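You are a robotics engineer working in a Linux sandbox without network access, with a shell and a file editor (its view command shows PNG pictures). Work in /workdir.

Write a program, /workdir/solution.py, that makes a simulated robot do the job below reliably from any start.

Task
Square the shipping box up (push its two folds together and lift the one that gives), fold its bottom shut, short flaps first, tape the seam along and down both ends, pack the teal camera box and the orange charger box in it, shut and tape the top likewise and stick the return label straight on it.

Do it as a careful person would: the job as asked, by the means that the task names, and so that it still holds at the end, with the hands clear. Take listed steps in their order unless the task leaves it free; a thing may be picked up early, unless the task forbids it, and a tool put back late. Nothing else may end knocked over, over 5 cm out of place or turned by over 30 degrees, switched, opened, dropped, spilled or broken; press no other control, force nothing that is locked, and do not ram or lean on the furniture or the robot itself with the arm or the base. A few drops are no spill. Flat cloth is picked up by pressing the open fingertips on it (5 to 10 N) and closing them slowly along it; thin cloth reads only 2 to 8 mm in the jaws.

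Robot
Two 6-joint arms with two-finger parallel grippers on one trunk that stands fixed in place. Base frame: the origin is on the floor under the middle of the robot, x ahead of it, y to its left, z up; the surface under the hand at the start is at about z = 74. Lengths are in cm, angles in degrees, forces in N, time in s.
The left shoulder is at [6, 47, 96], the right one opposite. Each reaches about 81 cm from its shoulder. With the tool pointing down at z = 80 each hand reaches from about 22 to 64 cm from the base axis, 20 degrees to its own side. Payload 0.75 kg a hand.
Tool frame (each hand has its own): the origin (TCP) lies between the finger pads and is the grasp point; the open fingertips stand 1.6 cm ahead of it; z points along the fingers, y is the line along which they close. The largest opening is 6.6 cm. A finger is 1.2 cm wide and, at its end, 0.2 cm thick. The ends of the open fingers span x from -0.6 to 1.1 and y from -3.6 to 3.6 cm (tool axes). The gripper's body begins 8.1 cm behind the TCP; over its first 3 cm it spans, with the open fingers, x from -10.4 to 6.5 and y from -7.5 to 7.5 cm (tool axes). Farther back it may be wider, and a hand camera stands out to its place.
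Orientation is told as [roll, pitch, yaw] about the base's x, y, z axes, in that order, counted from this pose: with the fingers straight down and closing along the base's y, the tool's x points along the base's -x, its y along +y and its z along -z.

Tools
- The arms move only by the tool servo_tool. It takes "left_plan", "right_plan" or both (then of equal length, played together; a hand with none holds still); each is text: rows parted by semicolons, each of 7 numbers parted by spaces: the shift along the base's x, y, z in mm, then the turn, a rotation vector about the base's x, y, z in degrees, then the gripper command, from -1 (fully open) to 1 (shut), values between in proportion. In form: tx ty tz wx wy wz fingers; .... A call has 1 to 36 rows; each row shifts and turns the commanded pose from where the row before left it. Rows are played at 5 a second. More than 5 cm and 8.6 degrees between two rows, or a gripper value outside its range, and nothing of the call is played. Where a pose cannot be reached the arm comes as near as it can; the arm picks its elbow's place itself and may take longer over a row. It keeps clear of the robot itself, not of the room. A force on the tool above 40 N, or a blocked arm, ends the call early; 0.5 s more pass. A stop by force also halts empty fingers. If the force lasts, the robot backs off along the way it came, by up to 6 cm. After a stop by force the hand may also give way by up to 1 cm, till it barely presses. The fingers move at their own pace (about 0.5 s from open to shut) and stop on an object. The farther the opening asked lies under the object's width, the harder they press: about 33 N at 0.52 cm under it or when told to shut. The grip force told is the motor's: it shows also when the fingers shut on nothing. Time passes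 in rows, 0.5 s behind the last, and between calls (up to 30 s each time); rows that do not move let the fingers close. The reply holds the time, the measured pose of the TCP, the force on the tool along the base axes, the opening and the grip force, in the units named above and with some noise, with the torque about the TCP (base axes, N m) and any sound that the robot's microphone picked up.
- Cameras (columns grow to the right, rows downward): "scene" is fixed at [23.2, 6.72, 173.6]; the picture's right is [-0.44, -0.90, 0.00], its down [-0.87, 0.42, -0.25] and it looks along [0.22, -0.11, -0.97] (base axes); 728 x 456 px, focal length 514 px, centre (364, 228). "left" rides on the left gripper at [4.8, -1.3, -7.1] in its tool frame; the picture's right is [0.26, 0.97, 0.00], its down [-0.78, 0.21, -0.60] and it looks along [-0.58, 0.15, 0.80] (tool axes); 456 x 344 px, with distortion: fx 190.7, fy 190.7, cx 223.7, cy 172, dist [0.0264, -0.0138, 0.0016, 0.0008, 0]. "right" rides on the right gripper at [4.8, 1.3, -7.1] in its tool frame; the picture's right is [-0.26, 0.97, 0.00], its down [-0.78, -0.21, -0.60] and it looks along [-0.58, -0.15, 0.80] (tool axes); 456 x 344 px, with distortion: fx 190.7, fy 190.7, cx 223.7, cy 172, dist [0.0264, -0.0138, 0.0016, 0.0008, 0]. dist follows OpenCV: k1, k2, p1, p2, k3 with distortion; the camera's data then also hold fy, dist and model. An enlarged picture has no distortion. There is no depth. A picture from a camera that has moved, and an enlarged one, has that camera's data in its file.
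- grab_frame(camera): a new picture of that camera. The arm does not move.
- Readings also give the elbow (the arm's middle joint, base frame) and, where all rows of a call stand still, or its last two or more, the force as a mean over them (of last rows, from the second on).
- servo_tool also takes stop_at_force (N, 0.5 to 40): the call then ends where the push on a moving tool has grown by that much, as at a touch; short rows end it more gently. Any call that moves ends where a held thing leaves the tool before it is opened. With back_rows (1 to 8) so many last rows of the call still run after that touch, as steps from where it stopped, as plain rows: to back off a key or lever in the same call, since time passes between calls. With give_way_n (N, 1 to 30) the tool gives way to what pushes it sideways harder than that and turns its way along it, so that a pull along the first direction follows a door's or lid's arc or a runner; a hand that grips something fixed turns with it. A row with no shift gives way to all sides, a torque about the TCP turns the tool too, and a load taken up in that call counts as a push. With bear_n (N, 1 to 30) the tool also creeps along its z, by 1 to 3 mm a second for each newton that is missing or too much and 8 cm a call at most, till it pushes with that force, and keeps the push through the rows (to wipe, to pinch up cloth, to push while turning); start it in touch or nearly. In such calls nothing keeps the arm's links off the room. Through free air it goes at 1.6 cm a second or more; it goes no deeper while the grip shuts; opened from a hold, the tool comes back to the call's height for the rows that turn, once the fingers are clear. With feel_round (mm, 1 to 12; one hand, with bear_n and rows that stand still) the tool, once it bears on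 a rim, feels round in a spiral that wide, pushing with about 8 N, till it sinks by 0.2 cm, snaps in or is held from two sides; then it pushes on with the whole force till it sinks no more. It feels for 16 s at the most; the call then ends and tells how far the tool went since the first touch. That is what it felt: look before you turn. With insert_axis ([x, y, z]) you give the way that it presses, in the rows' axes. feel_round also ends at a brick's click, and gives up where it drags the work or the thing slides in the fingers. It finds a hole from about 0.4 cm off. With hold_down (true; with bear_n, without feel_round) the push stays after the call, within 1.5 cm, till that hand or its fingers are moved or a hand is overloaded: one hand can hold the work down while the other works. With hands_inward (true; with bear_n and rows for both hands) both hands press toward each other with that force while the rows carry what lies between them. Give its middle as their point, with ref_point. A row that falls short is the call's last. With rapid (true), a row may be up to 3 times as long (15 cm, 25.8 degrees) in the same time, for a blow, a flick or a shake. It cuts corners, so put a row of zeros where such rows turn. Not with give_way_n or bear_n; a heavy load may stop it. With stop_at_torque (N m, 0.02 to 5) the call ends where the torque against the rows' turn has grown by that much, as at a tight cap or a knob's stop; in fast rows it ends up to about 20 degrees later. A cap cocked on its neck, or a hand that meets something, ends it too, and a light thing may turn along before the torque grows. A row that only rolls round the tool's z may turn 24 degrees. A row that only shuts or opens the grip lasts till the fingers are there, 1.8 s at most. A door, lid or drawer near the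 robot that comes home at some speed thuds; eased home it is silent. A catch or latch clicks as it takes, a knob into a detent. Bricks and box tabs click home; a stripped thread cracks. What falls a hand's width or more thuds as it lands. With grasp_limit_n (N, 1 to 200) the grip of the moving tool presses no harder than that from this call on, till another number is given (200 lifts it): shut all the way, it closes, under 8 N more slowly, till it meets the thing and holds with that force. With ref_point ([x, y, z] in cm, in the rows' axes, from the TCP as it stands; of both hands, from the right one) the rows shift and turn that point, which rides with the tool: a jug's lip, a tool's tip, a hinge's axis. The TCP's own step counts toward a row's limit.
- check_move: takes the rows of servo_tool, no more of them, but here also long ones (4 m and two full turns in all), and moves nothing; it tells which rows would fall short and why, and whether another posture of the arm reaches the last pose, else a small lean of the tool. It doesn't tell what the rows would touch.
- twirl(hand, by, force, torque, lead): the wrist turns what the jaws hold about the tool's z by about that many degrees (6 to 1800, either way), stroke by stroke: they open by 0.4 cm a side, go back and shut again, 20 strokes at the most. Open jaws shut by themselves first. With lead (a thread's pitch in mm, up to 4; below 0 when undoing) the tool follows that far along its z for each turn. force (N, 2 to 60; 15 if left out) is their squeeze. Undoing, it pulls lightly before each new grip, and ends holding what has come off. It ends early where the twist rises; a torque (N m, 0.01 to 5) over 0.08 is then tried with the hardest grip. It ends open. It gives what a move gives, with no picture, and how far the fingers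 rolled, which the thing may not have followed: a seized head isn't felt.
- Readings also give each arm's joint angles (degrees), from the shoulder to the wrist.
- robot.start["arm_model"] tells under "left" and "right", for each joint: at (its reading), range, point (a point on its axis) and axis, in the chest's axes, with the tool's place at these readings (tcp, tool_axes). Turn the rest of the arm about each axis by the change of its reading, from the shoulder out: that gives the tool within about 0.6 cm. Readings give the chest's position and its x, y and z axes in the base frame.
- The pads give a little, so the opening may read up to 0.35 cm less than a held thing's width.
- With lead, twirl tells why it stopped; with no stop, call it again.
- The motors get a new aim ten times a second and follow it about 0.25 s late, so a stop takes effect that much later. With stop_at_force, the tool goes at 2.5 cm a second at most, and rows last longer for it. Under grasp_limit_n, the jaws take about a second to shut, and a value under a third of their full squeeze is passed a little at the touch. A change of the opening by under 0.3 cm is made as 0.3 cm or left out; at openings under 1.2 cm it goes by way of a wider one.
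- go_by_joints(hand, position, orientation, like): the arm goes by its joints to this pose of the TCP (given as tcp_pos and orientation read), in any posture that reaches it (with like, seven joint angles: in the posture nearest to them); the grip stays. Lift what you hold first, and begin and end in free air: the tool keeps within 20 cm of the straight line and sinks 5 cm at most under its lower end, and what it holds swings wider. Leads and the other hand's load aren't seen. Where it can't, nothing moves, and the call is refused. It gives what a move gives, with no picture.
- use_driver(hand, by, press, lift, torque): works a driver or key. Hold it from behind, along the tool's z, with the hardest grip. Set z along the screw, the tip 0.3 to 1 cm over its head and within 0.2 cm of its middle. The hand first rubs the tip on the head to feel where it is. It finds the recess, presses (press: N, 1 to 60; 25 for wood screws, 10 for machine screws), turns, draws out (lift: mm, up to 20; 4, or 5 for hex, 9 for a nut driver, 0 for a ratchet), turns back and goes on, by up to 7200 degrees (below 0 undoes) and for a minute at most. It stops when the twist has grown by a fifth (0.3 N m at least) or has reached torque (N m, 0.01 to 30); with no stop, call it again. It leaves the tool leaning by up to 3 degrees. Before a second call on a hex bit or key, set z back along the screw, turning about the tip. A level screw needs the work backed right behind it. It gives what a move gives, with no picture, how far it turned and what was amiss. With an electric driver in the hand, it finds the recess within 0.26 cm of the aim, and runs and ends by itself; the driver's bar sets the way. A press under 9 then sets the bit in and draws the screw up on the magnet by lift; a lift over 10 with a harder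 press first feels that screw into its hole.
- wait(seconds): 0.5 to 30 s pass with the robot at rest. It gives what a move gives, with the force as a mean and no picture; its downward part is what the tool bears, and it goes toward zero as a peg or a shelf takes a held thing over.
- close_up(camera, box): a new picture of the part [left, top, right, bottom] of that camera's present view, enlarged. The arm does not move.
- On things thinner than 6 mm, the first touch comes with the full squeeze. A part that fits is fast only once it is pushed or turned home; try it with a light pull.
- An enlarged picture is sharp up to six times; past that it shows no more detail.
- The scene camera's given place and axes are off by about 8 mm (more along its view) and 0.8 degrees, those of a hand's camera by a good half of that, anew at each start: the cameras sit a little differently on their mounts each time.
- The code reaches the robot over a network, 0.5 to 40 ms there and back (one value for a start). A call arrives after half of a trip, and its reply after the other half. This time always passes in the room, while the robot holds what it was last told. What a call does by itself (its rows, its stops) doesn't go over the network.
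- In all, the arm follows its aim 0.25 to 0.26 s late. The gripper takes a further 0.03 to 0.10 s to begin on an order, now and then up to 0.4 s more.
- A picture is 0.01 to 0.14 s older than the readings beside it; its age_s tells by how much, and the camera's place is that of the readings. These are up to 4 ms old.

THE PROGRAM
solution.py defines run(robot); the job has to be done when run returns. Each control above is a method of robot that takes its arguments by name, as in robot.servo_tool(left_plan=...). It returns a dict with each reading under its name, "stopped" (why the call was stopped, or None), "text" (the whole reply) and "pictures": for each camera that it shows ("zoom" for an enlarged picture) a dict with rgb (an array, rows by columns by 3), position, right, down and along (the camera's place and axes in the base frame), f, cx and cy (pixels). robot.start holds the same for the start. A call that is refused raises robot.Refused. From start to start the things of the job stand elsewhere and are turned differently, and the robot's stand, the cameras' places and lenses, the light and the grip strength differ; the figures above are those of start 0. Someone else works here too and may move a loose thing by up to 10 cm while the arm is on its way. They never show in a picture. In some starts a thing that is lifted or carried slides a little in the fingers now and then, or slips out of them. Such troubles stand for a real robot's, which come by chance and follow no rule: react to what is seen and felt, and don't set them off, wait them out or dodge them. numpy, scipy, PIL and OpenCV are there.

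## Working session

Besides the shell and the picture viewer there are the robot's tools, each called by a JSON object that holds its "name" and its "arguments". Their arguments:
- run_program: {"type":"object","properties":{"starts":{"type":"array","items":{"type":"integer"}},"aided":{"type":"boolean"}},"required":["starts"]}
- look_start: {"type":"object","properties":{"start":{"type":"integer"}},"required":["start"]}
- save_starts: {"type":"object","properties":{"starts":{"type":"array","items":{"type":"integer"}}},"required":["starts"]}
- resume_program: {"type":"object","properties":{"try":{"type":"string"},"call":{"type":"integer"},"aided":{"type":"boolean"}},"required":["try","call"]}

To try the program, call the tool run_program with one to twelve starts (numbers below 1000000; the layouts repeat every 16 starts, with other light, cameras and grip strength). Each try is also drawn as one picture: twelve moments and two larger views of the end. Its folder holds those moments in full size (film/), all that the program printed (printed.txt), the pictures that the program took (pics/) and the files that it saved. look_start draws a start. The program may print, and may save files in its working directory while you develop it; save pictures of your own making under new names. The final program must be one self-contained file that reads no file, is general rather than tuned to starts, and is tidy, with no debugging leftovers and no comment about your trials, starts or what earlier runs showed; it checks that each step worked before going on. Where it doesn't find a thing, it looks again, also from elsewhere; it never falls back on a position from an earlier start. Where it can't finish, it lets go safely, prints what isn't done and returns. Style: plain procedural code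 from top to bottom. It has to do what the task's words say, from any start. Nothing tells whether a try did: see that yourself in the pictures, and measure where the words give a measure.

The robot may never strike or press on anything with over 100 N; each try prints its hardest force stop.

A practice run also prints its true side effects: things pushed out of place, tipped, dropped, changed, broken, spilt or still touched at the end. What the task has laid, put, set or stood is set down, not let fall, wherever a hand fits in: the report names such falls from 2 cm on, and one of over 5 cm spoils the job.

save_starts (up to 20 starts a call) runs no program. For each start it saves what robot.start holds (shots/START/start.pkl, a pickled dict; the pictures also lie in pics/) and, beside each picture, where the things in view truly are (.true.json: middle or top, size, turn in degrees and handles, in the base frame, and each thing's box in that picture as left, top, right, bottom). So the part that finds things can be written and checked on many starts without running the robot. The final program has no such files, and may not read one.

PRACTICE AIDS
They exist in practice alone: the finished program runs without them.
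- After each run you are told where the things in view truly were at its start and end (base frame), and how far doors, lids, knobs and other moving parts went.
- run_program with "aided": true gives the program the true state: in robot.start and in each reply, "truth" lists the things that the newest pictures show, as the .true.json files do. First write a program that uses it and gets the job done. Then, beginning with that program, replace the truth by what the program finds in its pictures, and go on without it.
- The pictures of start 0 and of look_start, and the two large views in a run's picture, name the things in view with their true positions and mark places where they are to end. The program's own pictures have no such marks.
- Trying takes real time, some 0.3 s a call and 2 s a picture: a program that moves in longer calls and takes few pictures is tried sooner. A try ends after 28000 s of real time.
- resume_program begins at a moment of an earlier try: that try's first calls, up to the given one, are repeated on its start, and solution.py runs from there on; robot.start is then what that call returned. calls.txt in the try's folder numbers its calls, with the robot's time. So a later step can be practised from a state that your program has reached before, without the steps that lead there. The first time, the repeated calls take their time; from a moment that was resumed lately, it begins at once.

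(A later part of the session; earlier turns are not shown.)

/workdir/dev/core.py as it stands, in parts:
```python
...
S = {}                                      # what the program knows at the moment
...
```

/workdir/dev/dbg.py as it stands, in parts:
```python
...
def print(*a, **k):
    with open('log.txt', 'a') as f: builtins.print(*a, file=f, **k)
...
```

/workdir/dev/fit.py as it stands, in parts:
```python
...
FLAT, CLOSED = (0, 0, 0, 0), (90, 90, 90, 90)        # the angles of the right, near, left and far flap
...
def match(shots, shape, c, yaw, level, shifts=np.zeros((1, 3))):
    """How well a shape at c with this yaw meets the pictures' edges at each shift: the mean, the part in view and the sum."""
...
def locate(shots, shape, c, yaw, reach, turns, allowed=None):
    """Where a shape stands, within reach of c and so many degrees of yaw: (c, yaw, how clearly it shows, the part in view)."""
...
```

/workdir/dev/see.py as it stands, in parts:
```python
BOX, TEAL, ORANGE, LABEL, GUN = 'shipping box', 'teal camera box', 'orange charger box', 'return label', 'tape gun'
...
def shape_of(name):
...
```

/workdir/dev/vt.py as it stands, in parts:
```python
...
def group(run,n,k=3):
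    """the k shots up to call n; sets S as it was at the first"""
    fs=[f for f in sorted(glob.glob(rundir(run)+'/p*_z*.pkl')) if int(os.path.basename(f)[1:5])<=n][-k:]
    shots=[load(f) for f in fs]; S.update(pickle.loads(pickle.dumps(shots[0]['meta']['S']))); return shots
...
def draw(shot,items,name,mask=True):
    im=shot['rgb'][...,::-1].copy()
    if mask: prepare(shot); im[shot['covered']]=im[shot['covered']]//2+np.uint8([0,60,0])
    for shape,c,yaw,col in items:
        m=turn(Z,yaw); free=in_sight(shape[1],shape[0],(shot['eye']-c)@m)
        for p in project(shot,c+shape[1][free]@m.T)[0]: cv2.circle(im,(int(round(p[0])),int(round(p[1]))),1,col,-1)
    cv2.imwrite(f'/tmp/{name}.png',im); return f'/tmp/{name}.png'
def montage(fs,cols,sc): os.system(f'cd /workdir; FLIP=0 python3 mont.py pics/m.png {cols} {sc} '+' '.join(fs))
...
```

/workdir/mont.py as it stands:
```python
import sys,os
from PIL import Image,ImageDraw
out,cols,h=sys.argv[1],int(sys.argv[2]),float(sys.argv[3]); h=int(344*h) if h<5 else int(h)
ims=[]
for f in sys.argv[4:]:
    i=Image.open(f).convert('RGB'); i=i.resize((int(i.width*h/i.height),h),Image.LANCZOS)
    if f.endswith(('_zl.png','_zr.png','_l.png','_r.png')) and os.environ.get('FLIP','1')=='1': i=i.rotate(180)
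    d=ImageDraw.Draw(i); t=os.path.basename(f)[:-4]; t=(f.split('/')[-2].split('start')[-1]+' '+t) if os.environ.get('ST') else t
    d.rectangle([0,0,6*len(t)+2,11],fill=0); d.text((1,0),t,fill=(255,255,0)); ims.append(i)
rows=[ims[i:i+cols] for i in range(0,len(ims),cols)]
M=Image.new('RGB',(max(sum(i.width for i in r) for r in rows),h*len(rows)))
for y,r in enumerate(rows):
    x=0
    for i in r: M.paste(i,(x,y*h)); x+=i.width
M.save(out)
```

```bash
cd /workdir && cat dev/fit.py && cat dev/vision.py
```

```text
TOLERANCES = (.8, .35, .12)                 # how far from its place an edge still counts, from coarse to fine
SLOPES = 16
FLAT, CLOSED = (0, 0, 0, 0), (90, 90, 90, 90)        # the angles of the right, near, left and far flap


# ---------------------------------------------------------------- finding shapes by their edges

def arms_in(shot):
    """Which pixels the arms cover."""
    covered = np.zeros(shot['rgb'].shape[:2], np.uint8)
    for hand, (q, width) in shot['arms'].items():
        points, _, tcp, axes = chain(hand, q + S['offset'][hand])
        links = [(points[0], points[2], 6, 5), (points[2], points[3], 5, 4.5), (points[3], tcp - 11 * axes[:, 2], 4.5, 4)]
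        parts = [((0, side * (width / 2 + .2), TIP), (0, side * (width / 2 + 1.8), -7), .7, 2.2) for side in (1, -1)]
        parts += [((0, -7, -9.5), (0, 7, -9.5), 2.5, 2.5), ((-8.5, 0, -9.5), (5, 0, -8.5), 3, 2.5)]
        for a, b, first, last in links + [(tcp + axes @ a, tcp + axes @ b, *radii) for a, b, *radii in parts]:
            for pixel, depth, radius in zip(*project(shot, np.linspace(a, b, 16)), np.linspace(first, last, 16)):
                if depth > radius + 1:
                    cv2.circle(covered, tuple(map(int, pixel)), int(radius * shot['f'] / depth), 1, -1)
    covered[[0, -1]] = covered[:, [0, -1]] = 1
    return covered > 0


def prepare(shot):
    """Work out how clearly an edge of each slope passes each pixel, for each tolerance."""
    if 'edges' in shot:
        return
    red, green, blue = np.moveaxis(np.log(shot['rgb'].astype(np.float32) + 15), -1, 0)
    layers = shot['layers'] = np.dstack([(red + green + blue) / 3, red - blue, green - (red + blue) / 2])
    y, x = np.mgrid[-9:10, -9:10]
    strengths = []
    for k in range(SLOPES):
        a = 180 * k / SLOPES
        along, across = x * cos(a) + y * sin(a), y * cos(a) - x * sin(a)
        kernel = across * np.exp(-across ** 2 / 2.4 - along ** 2 / 28)
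        strengths.append(np.linalg.norm(cv2.filter2D(layers, -1, kernel / np.abs(kernel).sum()), axis=2))
    shot['covered'], shot['edges'] = arms_in(shot), np.zeros((len(TOLERANCES), *np.shape(strengths)), np.float16)
    grain = np.median(strengths[0][~shot['covered']]) if not shot['covered'].all() else 1.
    for k, strength in enumerate(strengths):
        clear = np.maximum(strength - .7 * strengths[k - SLOPES // 2], 0)
        clear = (clear / (clear + max(4 * grain, .012)) * ~shot['covered']).astype(np.float32)
        for level, tolerance in enumerate(TOLERANCES):
            size = tolerance * shot['scale']
            wide = cv2.GaussianBlur(cv2.dilate(clear, np.ones((2 * int(.7 * size) + 1,) * 2)), (0, 0), .6 * size)
            shot['edges'][level, k] = (wide - cv2.blur(wide, (int(4 * shot['scale']) + 1,) * 2)) * ~shot['covered']


def pixels_of(shot, points):
    """Rows and columns; what lies outside the picture falls on its rim, which counts as covered."""
    return np.moveaxis(np.clip(np.round(project(shot, points)[0][..., ::-1]), 0, np.array(shot['rgb'].shape[:2]) - 1).astype(int), -1, 0)


def colours(shot, points):
    """Brightness, redness and greenness at these points, on a log scale; nan where they aren't in view."""
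    prepare(shot)
    y, x = pixels_of(shot, points)
    return np.where(shot['covered'][y, x, None], np.nan, shot['layers'][y, x])


def outline(faces):
    """Points along the rims of these flat faces, each with the way that its rim runs."""
    starts = np.concatenate(faces)
    runs = np.concatenate([np.roll(face, -1, 0) for face in faces]) - starts
    lengths = np.linalg.norm(runs, axis=1)
    counts = np.maximum(np.round(lengths / .9), 1).astype(int)
    rim = np.repeat(np.arange(len(runs)), counts)
    points = starts[rim] + runs[rim] * np.concatenate([(np.arange(count) + .5) / count for count in counts])[:, None]
    once = np.unique(np.round(points, 1), axis=0, return_index=True)[1]
    return points[once], (runs / lengths[:, None])[rim[once]]


def in_sight(points, screens, eye):
    """Which points none of the screens hides from this eye."""
    corners, into = screens
    here, there = (points - corners) @ into, (eye - corners) @ into
    behind = here[..., 2] * np.sign(there[..., 2]) < -.1
    crossing = here + (there - here) * (here[..., 2:] / (here[..., 2:] - there[..., 2:] + 1e-9))
    return ~(behind & (np.abs(crossing[..., 0] - .5) < .505) & (np.abs(crossing[..., 1] - .5) < .505)).any(0)


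def match(shots, shape, c, yaw, level, shifts=np.zeros((1, 3))):
    """How well a shape at c with this yaw meets the pictures' edges at each shift: the mean, the part in view and the sum."""
    screens, points, ways = shape
    m, score, seen, count = turn(Z, yaw), 0., 0., 1e-9
    for shot in shots:
        prepare(shot)
        free = in_sight(points, screens, (shot['eye'] - c) @ m)
        here = c + points[free] @ m.T
        run = project(shot, here + .1 * ways[free] @ m.T)[0] - project(shot, here)[0]
        slopes = np.round(np.arctan2(run[:, 1], run[:, 0]) * SLOPES / np.pi).astype(int) % SLOPES
        weights = np.minimum(np.linalg.norm(run, axis=1) * 10 / shot['scale'], 1)
        y, x = pixels_of(shot, here + shifts[:, None])
        usable = ~shot['covered'][y, x] * weights
        score, seen, count = score + (shot['edges'][level, slopes, y, x] * usable).sum(1), seen + usable.sum(1), count + weights.sum()
    return score / (.75 * seen + .25 * count), seen / count, score - .05 * seen


def without(shot, shape, c, yaw):
    """The picture with the edges of this shape covered up."""
    screens, points, _ = shape
    m, known = turn(Z, yaw), np.zeros(shot['covered'].shape, np.uint8)
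    for pixel in project(shot, c + points[in_sight(points, screens, (shot['eye'] - c) @ m)] @ m.T)[0]:
        cv2.circle(known, tuple(map(int, np.clip(pixel, -99, 9999))), round(.55 * shot['scale']), 1, -1)
    return dict(shot, covered=shot['covered'] | (known > 0))


def grid(reach, step):
    ticks = np.arange(-round(reach / step), round(reach / step) + 1) * step
    return np.array([(x, y, 0) for x in ticks for y in ticks if math.hypot(x, y) < reach + step / 2])


def locate(shots, shape, c, yaw, reach, turns, allowed=None):
    """Where a shape stands, within reach of c and so many degrees of yaw: (c, yaw, how clearly it shows, the part in view)."""
    per_cm = math.degrees(1 / np.linalg.norm(shape[1][:, :2], axis=1).max())

    def search(c, yaw, level, reach, turns):
        step = 1.25 * TOLERANCES[level]
        shifts, yaws = grid(reach, step), yaw + np.linspace(-turns, turns, 2 * round(turns / per_cm / step / 1.3) + 1)
        table = np.array([match(shots, shape, c, a, level, shifts)[0] for a in yaws])
        if allowed and not level:
            table -= ~allowed(c + shifts)
        while True:
            i, j = np.unravel_index(table.argmax(), table.shape)
            yield c + shifts[j], yaws[i], table[i, j]
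            table[np.ix_(np.abs(yaws - yaws[i]) < 2 * per_cm, np.linalg.norm(shifts - shifts[j], axis=1) < 2)] = -1
    rough = search(c, yaw, 0, reach, turns)
    better = sorted((next(search(*next(rough)[:2], 1, 1.3, 1.2 * per_cm)) for _ in range(10)), key=lambda found: -found[2])
    c, yaw, _ = max((next(search(*found[:2], 2, .6, .6 * per_cm)) for found in better[:3]), key=lambda found: found[2])
    score, seen, _ = match(shots, shape, c, yaw, 2)
    return c, yaw, score[0], seen[0]


# ---------------------------------------------------------------- the things' shapes

def shaped(faces, marks=None):
    """A shape: its four-cornered faces as screens, each a corner and the mapping into its axes, and the outline of its marks."""
    quads = np.reshape(faces, (-1, 4, 3))
    a, b = quads[:, 1] - quads[:, 0], quads[:, 3] - quads[:, 0]
    normals = np.cross(a, b)
    screens = quads[:, :1], np.linalg.inv(np.stack([a, b, normals / np.linalg.norm(normals, axis=1, keepdims=True)], axis=1))
    return (screens, *outline(faces if marks is None else marks))


def slab(x, y, z):
    """The top and the sides of a block that spans these ranges."""
    top = np.array([(x[0], y[0], z[1]), (x[1], y[0], z[1]), (x[1], y[1], z[1]), (x[0], y[1], z[1])], float)
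    low = top - (z[1] - z[0]) * Z
    return [top] + [np.array([top[k - 1], top[k], low[k], low[k - 1]]) for k in range(4)]


def disc(x, y, z, radius):
    return np.array([(x + radius * cos(a), y + radius * sin(a), z) for a in np.arange(0, 360, 55 / radius)])


def carton(wall, near=FLAT, far=FLAT):
    """The box as it lies along x on its front wall: the walls from that one round by +x, then their flaps toward +y and -y."""
    side = 16.1 * (Z * sin(wall) - X * cos(wall))
    corners = np.array([-11.05 * X, 11.05 * X, 11.05 * X + side, -11.05 * X + side]) + .25 * Z
    ends = list(zip(corners, np.roll(corners, -1, 0)))
    faces = [np.array([a + 5.1 * Y, b + 5.1 * Y, b - 5.1 * Y, a - 5.1 * Y]) for a, b in ends]
    for out, angles in ((Y, near), (-Y, far)):
        for (a, b), angle in zip(ends, angles):
            along = unit(b - a)
            a, b, leaf = a + .3 * along + 5.1 * out, b - .3 * along + 5.1 * out, 8 * (out * cos(angle) + np.cross(along, Y) * sin(angle))
            faces.append(np.array([a, b, b + leaf, a + leaf]))
    return faces


def box_faces(rim, wall, flaps):
    """The box's faces as it lies (rim None) or as it stands, about its middle, with its upper rim so high."""
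    if rim is None:
        return carton(wall, flaps)
    faces = carton(wall, flaps)[:12 if rim > 15 else 8]
    return [(face - np.mean(faces[:4], (0, 1))) @ turn(X, 90).T + (rim - 5) * Z for face in faces]


def box_shape(rim, wall, flaps):
    """The box's shape; on the shaded walls of the standing box, the crease of a flap that isn't bent hardly shows and is left out."""
    faces = box_faces(rim, wall, flaps)
    screens, points, ways = shaped(faces)
    shown = np.ones(len(points), bool)
    for face, angle in zip(faces[4:], (*flaps, *FLAT)):
        if rim and abs(angle) < 25:
            shown &= np.linalg.norm(np.cross(points - face[0], unit(face[1] - face[0])), axis=1) > .1
    return screens, points[shown], ways[shown]


def tape_strip(height):
    """The two edges of a strip of tape along x."""
    return shaped([], [np.array([(-10.5, y, height), (10.5, y, height)]) for y in (-2.4, 2.4)])


def label_feeder():
    """The label, along x from its free end, on top of its feeder."""
    return shaped(slab((-5.7, 5.7), (-3.8, 3.8), (0, 7.55))[:1] + slab((-2.4, 8.2), (-5.9, 5.9), (0, 7.5)))


def tape_gun():
    """The gun as it lies on its side, its nose toward x."""
    handle = slab((-15.2, -2), (-3.2, -.2), (0, 3))[0]
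    return shaped([], [disc(3.7, 1.1, 5.4, 5.4), disc(3.7, 1.1, 5.5, 3.7), disc(14.1, -4.9, 5.6, 1.2), handle])
LEAFLET = np.array([72., -12., 87.])        # the back of the table, where the leaflet stands
FACING = np.array([-.81, 0, .59])
VIEWS = ((40, 12, 118, -165), (34, 44, 114, 75), (42, 42, 112, -105), (42, 0, 104, 30), (38, 8, 96, -150), (38, 16, 96, 0))


# ---------------------------------------------------------------- cameras

def turned(vector):
    return Rotation.from_rotvec(vector, degrees=True).as_matrix()


def camera_of(picture):
    return np.array(picture['position'], float), np.column_stack([picture['right'], picture['down'], picture['along']])


def placed(shot, offset, mount):
    """A camera's true place and axes, given the errors of its arm's joint readings and of its mount."""
    eye, axes = shot['told']
    eye, axes = eye + axes @ mount[:3], axes @ turned(mount[3:])
    if shot['camera'] == 'scene':
        return eye, axes
    true, read = (chain(shot['camera'], shot['arms'][shot['camera']][0] + error)[2:] for error in (offset, 0))
    m = true[1] @ read[1].T
    return true[0] + m @ (eye - read[0]), m @ axes


def project(shot, points):
    """The pixels and the depths of these points."""
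    d = (points - shot['eye']) @ shot['axes']
    return d[..., :2] / np.maximum(d[..., 2:], 1.) * shot['f'] + shot['middle'], d[..., 2]


def rays(shot, pixels):
    return np.column_stack([(pixels - shot['middle']) / shot['f'], np.ones(len(pixels))]) @ shot['axes'].T


def as_shot(camera, picture, told):
    shot = dict(camera=camera, told=told, rgb=picture['rgb'], f=picture['f'], middle=np.array([picture['cx'], picture['cy']]) - .5)
    shot['arms'] = {hand: (joints(hand) - S['offset'][hand], opening(hand)) for hand in HANDS}
    shot['eye'], shot['axes'] = placed(shot, S['offset'].get(camera), S['mount'][camera])
    return shot


def look(camera, point, radius):
    """An enlarged picture of what lies within radius of this point; None where the camera doesn't face it."""
    whole = S['cameras'][camera]
    eye, axes = camera_of(whole)
    if camera in HANDS:
        (pos, m), (first_pos, first_m) = reading(camera), reading(camera, S['first'])
        eye, axes = pos + m @ first_m.T @ (eye - first_pos), m @ first_m.T @ axes
    pixel, depth = project(as_shot(camera, whole, (eye, axes)), point)
    size = np.array(whole['rgb'].shape[1::-1])
    if depth < 5 or (pixel < 0).any() or (pixel > size).any():
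        return None
    half = size * np.clip(radius * whole['f'] / depth / size[1], 1 / 12, .5)
    pixel = np.clip(pixel, half, size - half)
    picture = call('close_up', camera=camera, box=[int(k) for k in np.round([*(pixel - half), *(pixel + half)])])['pictures']['zoom']
    return dict(as_shot(camera, picture, camera_of(picture)), scale=picture['f'] / depth)


def aimed(way, roll, aside=12):
    """Tool axes that put what lies this way into the part of the hand's picture that is clear of the fingers."""
    return turn(way, roll) @ tool(way, y=Z) @ turn(Y, aside)


def peer(hand, point, vantage=HOME):
    """From high up, turn a hand's camera toward this point."""
    park(hand)
    now = S['joints'][hand]
    wrist = chain(hand, np.append(vantage, now[3:]))[0][3]
    choices = [q for roll in range(0, 360, 20) for axes in [aimed(point - wrist, roll, 4)]
               for q in solve(hand, wrist + WRIST * axes[:, 2], axes) if slack(q) > 8]
    q = min(choices, key=lambda q: np.abs(q - now).sum() + 100 * (q[4] * now[4] < 0 or abs(q[3] - now[3]) > 100))
    swing(hand, q)
    glide(**{hand: q})


# ---------------------------------------------------------------- calibration

def on_leaflet(shot, size=(880, 640), scale=10):
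    """The picture in grey, the picture as if taken square to the leaflet, and the mapping from the second to the first."""
    across = unit(np.cross(Z, FACING))
    down = np.cross(across, FACING)
    lens = np.array([[shot['f'], 0, shot['middle'][0]], [0, shot['f'], shot['middle'][1]], [0, 0, 1]])
    corner = LEAFLET - (across * size[0] + down * size[1]) / 2 / scale
    mapping = lens @ shot['axes'].T @ np.column_stack([across / scale, down / scale, corner - shot['eye']])
    grey = cv2.cvtColor(shot['rgb'], cv2.COLOR_RGB2GRAY)
    return grey, cv2.warpPerspective(grey, mapping, size, flags=cv2.INTER_CUBIC | cv2.WARP_INVERSE_MAP), mapping


def detail(grey):
    smooth = cv2.GaussianBlur(grey.astype(np.float32), (0, 0), 1)
    fine = smooth - cv2.GaussianBlur(smooth, (0, 0), 6)
    return np.clip(128 + 50 * fine / np.sqrt(cv2.GaussianBlur(fine * fine, (0, 0), 10) + 20), 0, 255).astype(np.uint8)


def match_leaflet(shots):
    """Find the same points of the leaflet in the pictures: gives the best picture and (other, its pixels, the other's)."""
    greys, flats, mappings = zip(*map(on_leaflet, shots))
    features = [cv2.SIFT_create(1500).detectAndCompute(flat, None) for flat in flats]

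    def pair(i, j):
        if i == j or min(len(features[i][0]), len(features[j][0])) < 20:
            return None, []
        good = [a for a, b in cv2.BFMatcher().knnMatch(features[i][1], features[j][1], 2) if a.distance < .8 * b.distance]
        if len(good) < 20:
            return None, []
        here = np.float32([features[i][0][k.queryIdx].pt for k in good])
        mapping, fits = cv2.findHomography(here, np.float32([features[j][0][k.trainIdx].pt for k in good]), cv2.RANSAC, 2.5)
        return mapping, here[fits[:, 0] > 0]
    richest = sorted((i for i, shot in enumerate(shots) if shot['camera'] in HANDS), key=lambda i: -len(features[i][0]))[:4]
    pairs = {i: [pair(i, j) for j in range(len(shots))] for i in richest}
    best = max(pairs, key=lambda i: sum(len(points) ** .5 for _, points in pairs[i]))
    sharp, matches = detail(flats[best]), []
    for j, (mapping, points) in enumerate(pairs[best]):
        if len(points) < 20:
            continue
        mapping = mappings[j] @ mapping
        inside = cv2.fillConvexPoly(np.zeros_like(sharp), cv2.convexHull(points.astype(np.int32)), 1)
        corners = cv2.goodFeaturesToTrack(sharp, 300, .05, 10, mask=inside, blockSize=7)
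        if corners is None or len(corners) < 30:
            continue
        for _ in range(2):
            other = detail(cv2.warpPerspective(greys[j], mapping, sharp.shape[::-1], flags=cv2.INTER_CUBIC | cv2.WARP_INVERSE_MAP))
            moved = cv2.calcOpticalFlowPyrLK(sharp, other, corners, None, winSize=(21, 21), maxLevel=1)[0]
            change, fits = cv2.findHomography(corners, moved, cv2.RANSAC, .8)
            mapping = mapping if change is None else mapping @ change
        kept = corners[fits[:, 0] > 0]
        if len(kept) >= max(30, .4 * len(corners)):
            kept = kept[np.linspace(0, len(kept) - 1, 30).astype(int)]
            matches.append((shots[j], *(cv2.perspectiveTransform(kept, m)[:, 0].astype(float) for m in (mappings[best], mapping))))
    return shots[best], matches


def adjust(first, matches):
    """The errors of the joints' zero points and of the cameras' mounts that make the pictures agree.

    Gives them, with the points seen on the leaflet and the misfit in pixels."""
    shots, cameras = [first] + [match[0] for match in matches], (*HANDS, 'scene')
    spread = np.array([[1.5, 1, 1, 4, 4, 4]] * 2 + [[.3, .3, .7, .4, .4, .4]] * 2 + [[.6, .6, 1.4, .6, .6, .6], [20, 1, 1, 1, 1, 1]]
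                      + [[.08, .08, .08, .15, .15, .2]] * len(shots))

    def misfits(scaled):
        errors = scaled.reshape(-1, 6) * spread
        seen = []
        for shot, play in zip(shots, errors[6:]):
            k = cameras.index(shot['camera'])
            eye, axes = placed(shot, errors[k] + play, errors[2 + k])
            seen.append(dict(shot, eye=eye, axes=axes))
        shift, swing_, tilt = errors[5, :3]
        normal = FACING + swing_ * Y + tilt * np.cross(Y, FACING)
        ways = rays(seen[0], np.concatenate([match[1] for match in matches]))
        points = seen[0]['eye'] + ways * ((LEAFLET + shift * X - seen[0]['eye']) @ normal / (ways @ normal))[:, None]
        return np.array([project(shot, part)[0] - match[2] for shot, part, match in zip(seen[1:], np.split(points, len(matches)), matches)]), points
    scaled = optimize.least_squares(lambda k: np.append(k, misfits(k)[0] / .08), np.zeros(spread.size), method='lm', xtol=1e-4, ftol=1e-4).x
    errors, (misfit, points) = scaled.reshape(-1, 6) * spread, misfits(scaled)
    return dict(zip(HANDS, errors[:2])), dict(zip(cameras, errors[2:5])), points, misfit.std()


def calibrate():
    """Look at the leaflet from many postures, and learn from that where the hands and the cameras truly are."""
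    def facing(hand, x, y, z, roll):
        tip = np.array([x, SIDE[hand] * y, z])
        axes = aimed(LEAFLET - tip, SIDE[hand] * roll)
        return solve(hand, at_tip(tip, axes), axes)[0]
    park(*HANDS)
    shots = [look('scene', LEAFLET, 27)]
    for views in (VIEWS, VIEWS[::-1]):
        for k, (left, right) in enumerate(zip(views, views[::-1])):
            glide(left=facing('left', *left), right=facing('right', *right))
            call('wait', seconds=.5)
            shots += [look(camera, LEAFLET, 27) for camera in (*HANDS, 'scene')[:3 if views != VIEWS and k % 2 else 2]]
        park(*HANDS)
        first, matches = match_leaflet([shot for shot in shots if shot])
        cameras = [first['camera']] + [match[0]['camera'] for match in matches]
        if 'scene' in cameras and min(map(cameras.count, HANDS)) >= 5:
            offsets, mounts, points, misfit = adjust(first, matches)
            if misfit < .6:
                S['offset'], S['mount'], S['leaflet'] = offsets, mounts, points
                for hand in HANDS:
                    S['joints'][hand] = S['joints'][hand] + offsets[hand]
                    S['goal'][hand] = chain(hand, S['joints'][hand])[2:]
                return [dict(shot, **dict(zip(('eye', 'axes'), placed(shot, offsets.get(shot['camera']), mounts[shot['camera']]))))
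                        for shot in shots if shot]
    raise Amiss('the leaflet cannot be made out')
```

```bash
cd /workdir && grep -n -E "saw|MISS|still|Trouble|STEP|==" runs/121_start22*/log.txt | tail -40 | cut -c1-220; echo; grep -n -E "saw|MISS|still|Trouble|STEP|==" runs/121_start3*/log.txt | tail -30 | cut -c1-220
```

```text
18:[201] saw shipping slr 42.7 -2.6 100 q=0.30/0.95 w3 f0 0 -87 0 | T c=42.8 -2.4 74.2 yaw=-80 tilt=0 bK=-86 wK=178
21:[234] saw shipping slr 42.3 -3.1 100 q=0.26/0.91 w12 f0 0 -87 0 | T c=42.2 -2.9 74.2 yaw=-79 tilt=0 bK=-86 tK=-1 wK=168 wR=12
22:[263] saw shipping slr 42.9 -7.1 96 q=0.26/0.93 w36 f0 0 -87 0 | T c=42.9 -6.8 74.2 yaw=-84 tilt=0 bK=-85 tK=-1 wK=145 wR=35
23:[298] saw shipping slr 42.8 -8.0 96 q=0.28/0.97 w80 f0 0 -81 0 | T c=42.5 -7.7 74.2 yaw=-84 tilt=0 bF=1 bK=-81 tK=-1 wK=100 wL=80 wR=80
26:[317] saw shipping slr 39.3 -5.3 84 q=0.34/0.89 w80 f0 -3 -78 -3 | T c=31.2 -2.9 87.1 yaw=-96 tilt=90 bF=1 bK=-81 tF=1 tK=-1 wK=100 wL=80 wR=80
28:[334] saw shipping slr 42.1 -7.9 164 q=0.39/0.91 w84 f-3 0 -81 0 | T c=39.2 -15.6 87.1 yaw=-15 tilt=90 bF=1 bK=-81 bR=0 tF=1 wK=95 wL=85 wR=85
31:[355] saw shipping slr 42.4 -5.8 160 q=0.37/0.90 w90 f-3 12 -81 12 | T c=39.4 -13.5 87.1 yaw=-20 tilt=90 bF=1 bK=-81 bL=13 bR=14 wK=90 wL=90 wR=90
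32:[376] saw shipping slr 42.1 -5.8 159 q=0.37/0.92 w88 f-3 96 -81 96 | T c=38.8 -13.3 87.1 yaw=-21 tilt=90 bF=-1 bK=-81 bL=93 bR=94 wK=92 wL=88 wR=88
35:[410] saw shipping s 40.9 -13.0 176 q=0.26/0.72 w88 f90 90 90 90 | T c=40.6 -20.9 87.0 yaw=-5 tilt=90 bF=90 bK=90 bL=90 bR=91 tF=10 tK=1 wK=88 wL=92 wR=92
36:[412] saw shipping s 40.7 -12.6 177 q=0.26/0.61 w88 f90 90 90 90 | T c=40.6 -20.5 87.1 yaw=-5 tilt=90 bF=90 bK=84 bL=90 bR=91 tF=7 tK=4 wK=88 wL=92 wR=92
37:[419] saw shipping sr 40.8 -12.7 175 q=0.29/0.75 w92 f81 90 90 90 | T c=40.6 -20.4 87.1 yaw=-5 tilt=90 bF=90 bK=84 bL=90 bR=91 tF=7 tK=4 wK=88 wL=92 wR=92
38:[425] saw tape sr 43.7 -51.9 -3 q=0.45/0.92  | T 43.8 -51.4 76.9 yaw=-3.0 tilt=0
41:[487] saw tape sr 44.3 -51.4 -1 q=0.43/0.86  | T 44.4 -51.0 76.9 yaw=-1.0 tilt=0
42:[495] saw shipping slr 40.9 -12.7 176 q=0.20/0.94 w90 f90 90 90 90 | T c=40.6 -20.6 87.1 yaw=-5 tilt=90 bF=90 bK=90 bL=90 bR=91 tF=2 tK=2 wK=88 wL=92 wR=92
45:[504] saw shipping s 40.5 -18.3 175 q=0.18/0.93 w90 f90 90 90 90 | T c=40.6 -20.6 87.1 yaw=-5 tilt=90 bF=90 bK=90 bL=90 bR=91 tF=2 tK=2 wK=88 wL=92 wR=92
46:[504] still shipping d=-0.4 -5.6 q=0.18/0.93
47:Trouble: the shipping box has been moved
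48:[512] saw shipping slr 41.0 -12.7 176 q=0.20/0.93 w90 f90 90 90 90 | T c=40.6 -20.6 87.1 yaw=-5 tilt=90 bF=90 bK=90 bL=90 bR=91 tF=2 tK=2 wK=88 wL=92 wR=92
50:[517] still shipping d=-0.3 0.2 q=0.17/1.00
51:[534] saw shipping slr 38.8 -8.0 177 q=0.30/0.98 w90 f0 0 0 0 | T c=38.1 -16.0 79.2 yaw=178 tilt=90 bF=90 tF=1 wL=92 wR=92
54:[556] saw shipping slr 36.2 0.8 180 q=0.34/0.91 w90 f-27 -111 -27 0 | T c=35.7 -7.2 79.2 yaw=-180 tilt=90 tF=-26 tK=-27 wK=88
57:[563] saw teal sl 35.9 28.2 90 q=0.39/1.00  | T 35.8 28.4 76.1 yaw=91.0 tilt=0
58:[590] saw shipping slr 36.1 0.8 180 q=0.31/0.93 w90 f-27 -108 -27 0 | T c=35.8 -7.2 79.2 yaw=-179 tilt=90 tF=-26 tK=-27 wK=88
63:[603] saw orange sl 44.1 28.2 90 q=0.41/1.00  | T 44.2 28.3 75.7 yaw=91.0 tilt=0
64:[630] saw shipping slr 36.1 0.8 180 q=0.31/0.93 w90 f-27 -108 -27 0 | T c=35.8 -7.2 79.2 yaw=-179 tilt=90 tF=-26 tK=-27 wK=88
68:[651] saw shipping slr 43.7 -11.1 174 q=0.37/0.94 w88 f-27 0 -27 0 | T c=42.5 -19.0 79.2 yaw=174 tilt=90 bF=90 bR=90 tF=-26 tK=-26 wK=88 wL=92 wR=92
69:[682] saw shipping s 43.3 -10.9 174 q=0.27/0.65 w88 f90 90 90 90 | T c=42.1 -18.7 79.2 yaw=174 tilt=90 bF=90 bK=90 bL=90 tF=90 tK=84 tL=92 tR=90 wK=88 wL=92 wR=92
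70:[689] saw shipping sr 43.3 -11.1 175 q=0.29/0.78 w88 f81 90 90 90 | T c=42.1 -18.7 79.2 yaw=174 tilt=90 bF=90 bK=90 bL=90 tF=90 tK=84 tL=92 tR=90 wK=88 wL=92 wR=92
71:[693] saw tape sr 44.3 -51.6 -1 q=0.43/0.90  | T 44.4 -51.0 76.9 yaw=-1.0 tilt=0
74:[755] saw tape sr 44.6 -51.7 -1 q=0.42/0.85  | T 44.7 -51.2 76.9 yaw=-1.0 tilt=0
75:[763] saw shipping slr 39.0 -20.1 174 q=0.20/0.87 w65 f81 90 -72 90 | T c=42.1 -18.7 79.2 yaw=174 tilt=90 bF=90 tF=90 tK=90 tL=92 tR=90 wK=88 wL=92 wR=92
76:Trouble: no tape shows on the seam
77:[769] MISS shipping slr 45.6 -20.5 175 q=0.16/0.98 w65 f81 90 -72 90 | T c=42.1 -18.7 79.2 yaw=174 tilt=90 bF=90 tF=90 tK=90 tL=92 tR=90 wL=92 wR=92
78:[773] MISS shipping slrslr 45.5 -20.6 175 q=0.16/0.98 w65 f81 90 -72 90 | T c=42.1 -18.7 79.2 yaw=174 tilt=90 bF=90 tF=90 tK=90 tL=92 tR=90 wL=92 wR=92
79:[781] saw shipping slrslrslr 46.5 -6.3 174 q=0.21/0.84 w65 f36 90 0 90 | T c=42.1 -18.7 79.2 yaw=174 tilt=90 bF=90 tF=90 tK=90 tL=92 tR=90 wR=92
84:Trouble: stopped in row 14 (right hand): the arm was blocked; the commanded pose is now the measured one
87:[793] saw shipping slr 47.7 -1.6 174 q=0.20/0.96 w65 f72 90 -24 90 | T c=42.1 -18.7 79.2 yaw=174 tilt=90 bF=90 tF=90 tK=90 tL=92 tR=90 wL=92 wR=92
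89:Trouble: the work is out of reach
90:[799] saw shipping slr 47.7 -1.5 174 q=0.19/0.99 w65 f72 90 -24 90 | T c=42.1 -18.7 79.2 yaw=174 tilt=90 bF=90 tF=90 tK=90 tL=92 tR=90 wL=92 wR=92
92:Trouble: the work is out of reach

43:[442] still shipping d=-0.6 0.3 q=0.19/1.00
44:[459] saw shipping slr 39.1 -7.8 177 q=0.31/0.98 w90 f-3 0 0 0 | T c=38.6 -15.8 79.2 yaw=178 tilt=90 bF=90 bR=90 tF=1 tK=1 tR=0 wL=92 wR=92
47:[481] saw shipping slr 40.5 1.3 180 q=0.29/0.99 w90 f-30 0 -27 0 | T c=40.5 -6.8 79.2 yaw=-179 tilt=90 tF=-26 tK=-26 tR=0 wK=88 wR=92
50:[488] saw teal sl 47.1 26.9 22 q=0.42/1.00  | T 47.2 26.9 76.1 yaw=-158.0 tilt=0
51:[515] saw shipping slr 40.6 1.1 180 q=0.28/0.99 w90 f-30 0 -30 0 | T c=40.5 -6.8 79.2 yaw=-179 tilt=90 tF=-26 tK=-26 tR=0 wK=88 wR=92
56:[528] saw orange sl 34.8 28.3 90 q=0.43/1.00  | T 34.8 28.3 75.7 yaw=90.0 tilt=0
57:[534] still orange d=-2.2 -1.7 q=0.15/0.78
58:Trouble: the orange charger box has been moved
59:[541] saw shipping slr 40.7 1.2 180 q=0.29/0.99 w90 f-30 0 -30 0 | T c=40.5 -6.8 79.2 yaw=-179 tilt=90 tF=-26 tK=-26 tR=0 wK=88 wR=92
62:[551] saw orange sl 32.8 21.6 90 q=0.44/1.00  | T 32.8 21.7 75.7 yaw=90.0 tilt=0
63:[579] saw shipping slr 40.8 1.1 181 q=0.30/0.99 w88 f-30 -3 -30 0 | T c=40.5 -6.8 79.2 yaw=-179 tilt=90 tF=-26 tK=-26 tR=0 wK=88 wR=92
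67:[600] saw shipping slr 43.6 -11.3 174 q=0.28/0.94 w88 f-27 -3 -30 0 | T c=42.7 -19.0 79.2 yaw=174 tilt=90 bF=90 bR=90 tF=-26 tK=-26 tR=0 wK=88 wL=92 wR=92
68:[631] saw shipping s 43.5 -11.3 173 q=0.28/0.64 w88 f90 90 90 90 | T c=42.3 -18.8 79.2 yaw=174 tilt=90 bF=90 bK=90 bL=90 tF=90 tK=84 tL=90 tR=90 wK=88 wL=92 wR=92
69:[638] saw shipping sr 43.5 -11.4 174 q=0.28/0.75 w88 f78 90 90 90 | T c=42.3 -18.8 79.2 yaw=174 tilt=90 bF=90 bK=90 bL=90 tF=90 tK=84 tL=90 tR=90 wK=88 wL=92 wR=92
70:[642] saw tape sr 50.3 -45.6 17 q=0.40/1.00  | T 50.5 -44.8 76.9 yaw=17.0 tilt=0
73:[701] saw tape sr 50.3 -45.6 17 q=0.37/0.95  | T 50.4 -44.8 76.9 yaw=17.0 tilt=0
74:[709] saw shipping slr 45.1 -21.1 173 q=0.17/0.97 w115 f81 90 -75 90 | T c=42.3 -18.8 79.2 yaw=174 tilt=90 bF=90 tF=90 tK=90 tL=90 tR=90 wK=88 wL=92 wR=92
75:Trouble: no tape shows on the seam
76:[715] saw shipping slr 38.6 -20.2 173 q=0.17/0.90 w65 f84 90 -75 90 | T c=42.3 -18.8 79.2 yaw=174 tilt=90 bF=90 tF=90 tK=90 tL=90 tR=90 wL=92 wR=92
80:[720] MISS shipping s 41.3 -20.7 173 q=0.12/1.00 w65 f84 90 -75 90 | T c=42.3 -18.8 79.2 yaw=174 tilt=90 
81:[720] still shipping d=2.7 -0.4 q=0.12/1.00
84:Trouble: stopped in row 32 (right hand): the force on the tool passed its limit at 40 N (the readings are from after the stop); the commanded pose is now the measured one
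87:[731] MISS shipping slr 47.7 -13.8 175 q=0.13/0.89 w65 f84 90 -75 90 | T c=44.0 -16.4 79.2 yaw=175 tilt=90 bF=90 tF=90 tK=90 tL=90 tR=90 wR=92
88:[735] MISS shipping slrslr 47.5 -13.8 175 q=0.15/0.89 w65 f84 90 -75 90 | T c=44.0 -16.4 79.2 yaw=175 tilt=90 bF=90 tF=90 tK=90 tL=90 tR=90 wR=92
89:[743] MISS shipping slrslrslr 47.6 -13.8 175 q=0.13/0.89 w65 f84 90 -75 90 | T c=44.0 -16.4 79.2 yaw=175 tilt=90 tF=90 tK=90 tL=90 tR=90 wR=92
90:Trouble: the shipping box is not to be seen
91:[751] MISS shipping slr 47.6 -13.8 175 q=0.14/0.89 w65 f84 90 -75 90 | T c=44.0 -16.4 79.2 yaw=175 tilt=90 bF=90 tF=90 tK=90 tL=90 tR=90 wR=92
92:[755] MISS shipping slrslr 47.7 -13.8 175 q=0.14/0.90 w65 f84 90 -75 90 | T c=44.0 -16.4 79.2 yaw=175 tilt=90 bF=90 tF=90 tK=90 tL=90 tR=90 wR=92
93:[763] MISS shipping slrslrslr 47.6 -13.8 175 q=0.13/0.89 w65 f84 90 -75 90 | T c=44.0 -16.4 79.2 yaw=175 tilt=90 tF=90 tK=90 tL=90 tR=90 wR=92
94:Trouble: the shipping box is not to be seen
```

```bash
cd /workdir && cat > /tmp/a.py <<'E'
exec(open('/workdir/dev/vt.py').read())
fs=[]
for run,n in (('121_start22',763),('121_start3',709)):
    shots=group(run,n,3)
    print(S['box'],S['at'][BOX],S['table'])
    S['box']['flaps']=CLOSED
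    for lvl in (0,1,2):
        print([np.round(match([s],shape_of(BOX),*S['at'][BOX],lvl)[0][0],2) for s in shots])
    print(locate(shots,shape_of(BOX),*S['at'][BOX],1.5,4))
    print(locate(shots,shape_of(BOX),*S['at'][BOX],11.5,25))
    fs+=[draw(s,[(shape_of(BOX),*S['at'][BOX],(0,0,255))],'%s_%d'%(run,i)) for i,s in enumerate(shots)]
montage(fs,3,.62)
E
python3 /tmp/a.py
```

```text
{'rim': 10.3, 'wall': np.float64(88.0), 'flaps': (81, 90, 90, 90)} (array([ 43.34, -11.09,  73.85]), np.float64(174.62966354954574)) 73.85
[np.float64(0.11), np.float64(0.09), np.float64(0.1)]
[np.float64(0.17), np.float64(0.1), np.float64(0.18)]
[np.float64(0.17), np.float64(0.1), np.float64(0.19)]
(array([ 43.36, -10.62,  73.85]), np.float64(173.92808366371773), np.float64(0.16273710374469316), np.float64(0.9767611699464426))
(array([ 43.34, -10.55,  73.85]), np.float64(173.80505852100274), np.float64(0.16265193002567147), np.float64(0.9767811654436036))
{'rim': 10.3, 'wall': np.float64(88.0), 'flaps': (78, 90, 90, 90)} (array([ 43.49, -11.44,  74.1 ]), np.float64(173.57068795107799)) 74.1
[np.float64(0.14), np.float64(0.07), np.float64(0.1)]
[np.float64(0.18), np.float64(0.06), np.float64(0.17)]
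[np.float64(0.17), np.float64(0.03), np.float64(0.18)]
(array([ 43.64, -10.85,  74.1 ]), np.float64(173.57068795107799), np.float64(0.16088092115593378), np.float64(0.987254558865499))
(array([ 43.64, -10.85,  74.1 ]), np.float64(173.57068795107799), np.float64(0.16088092115593378), np.float64(0.987254558865499))
```

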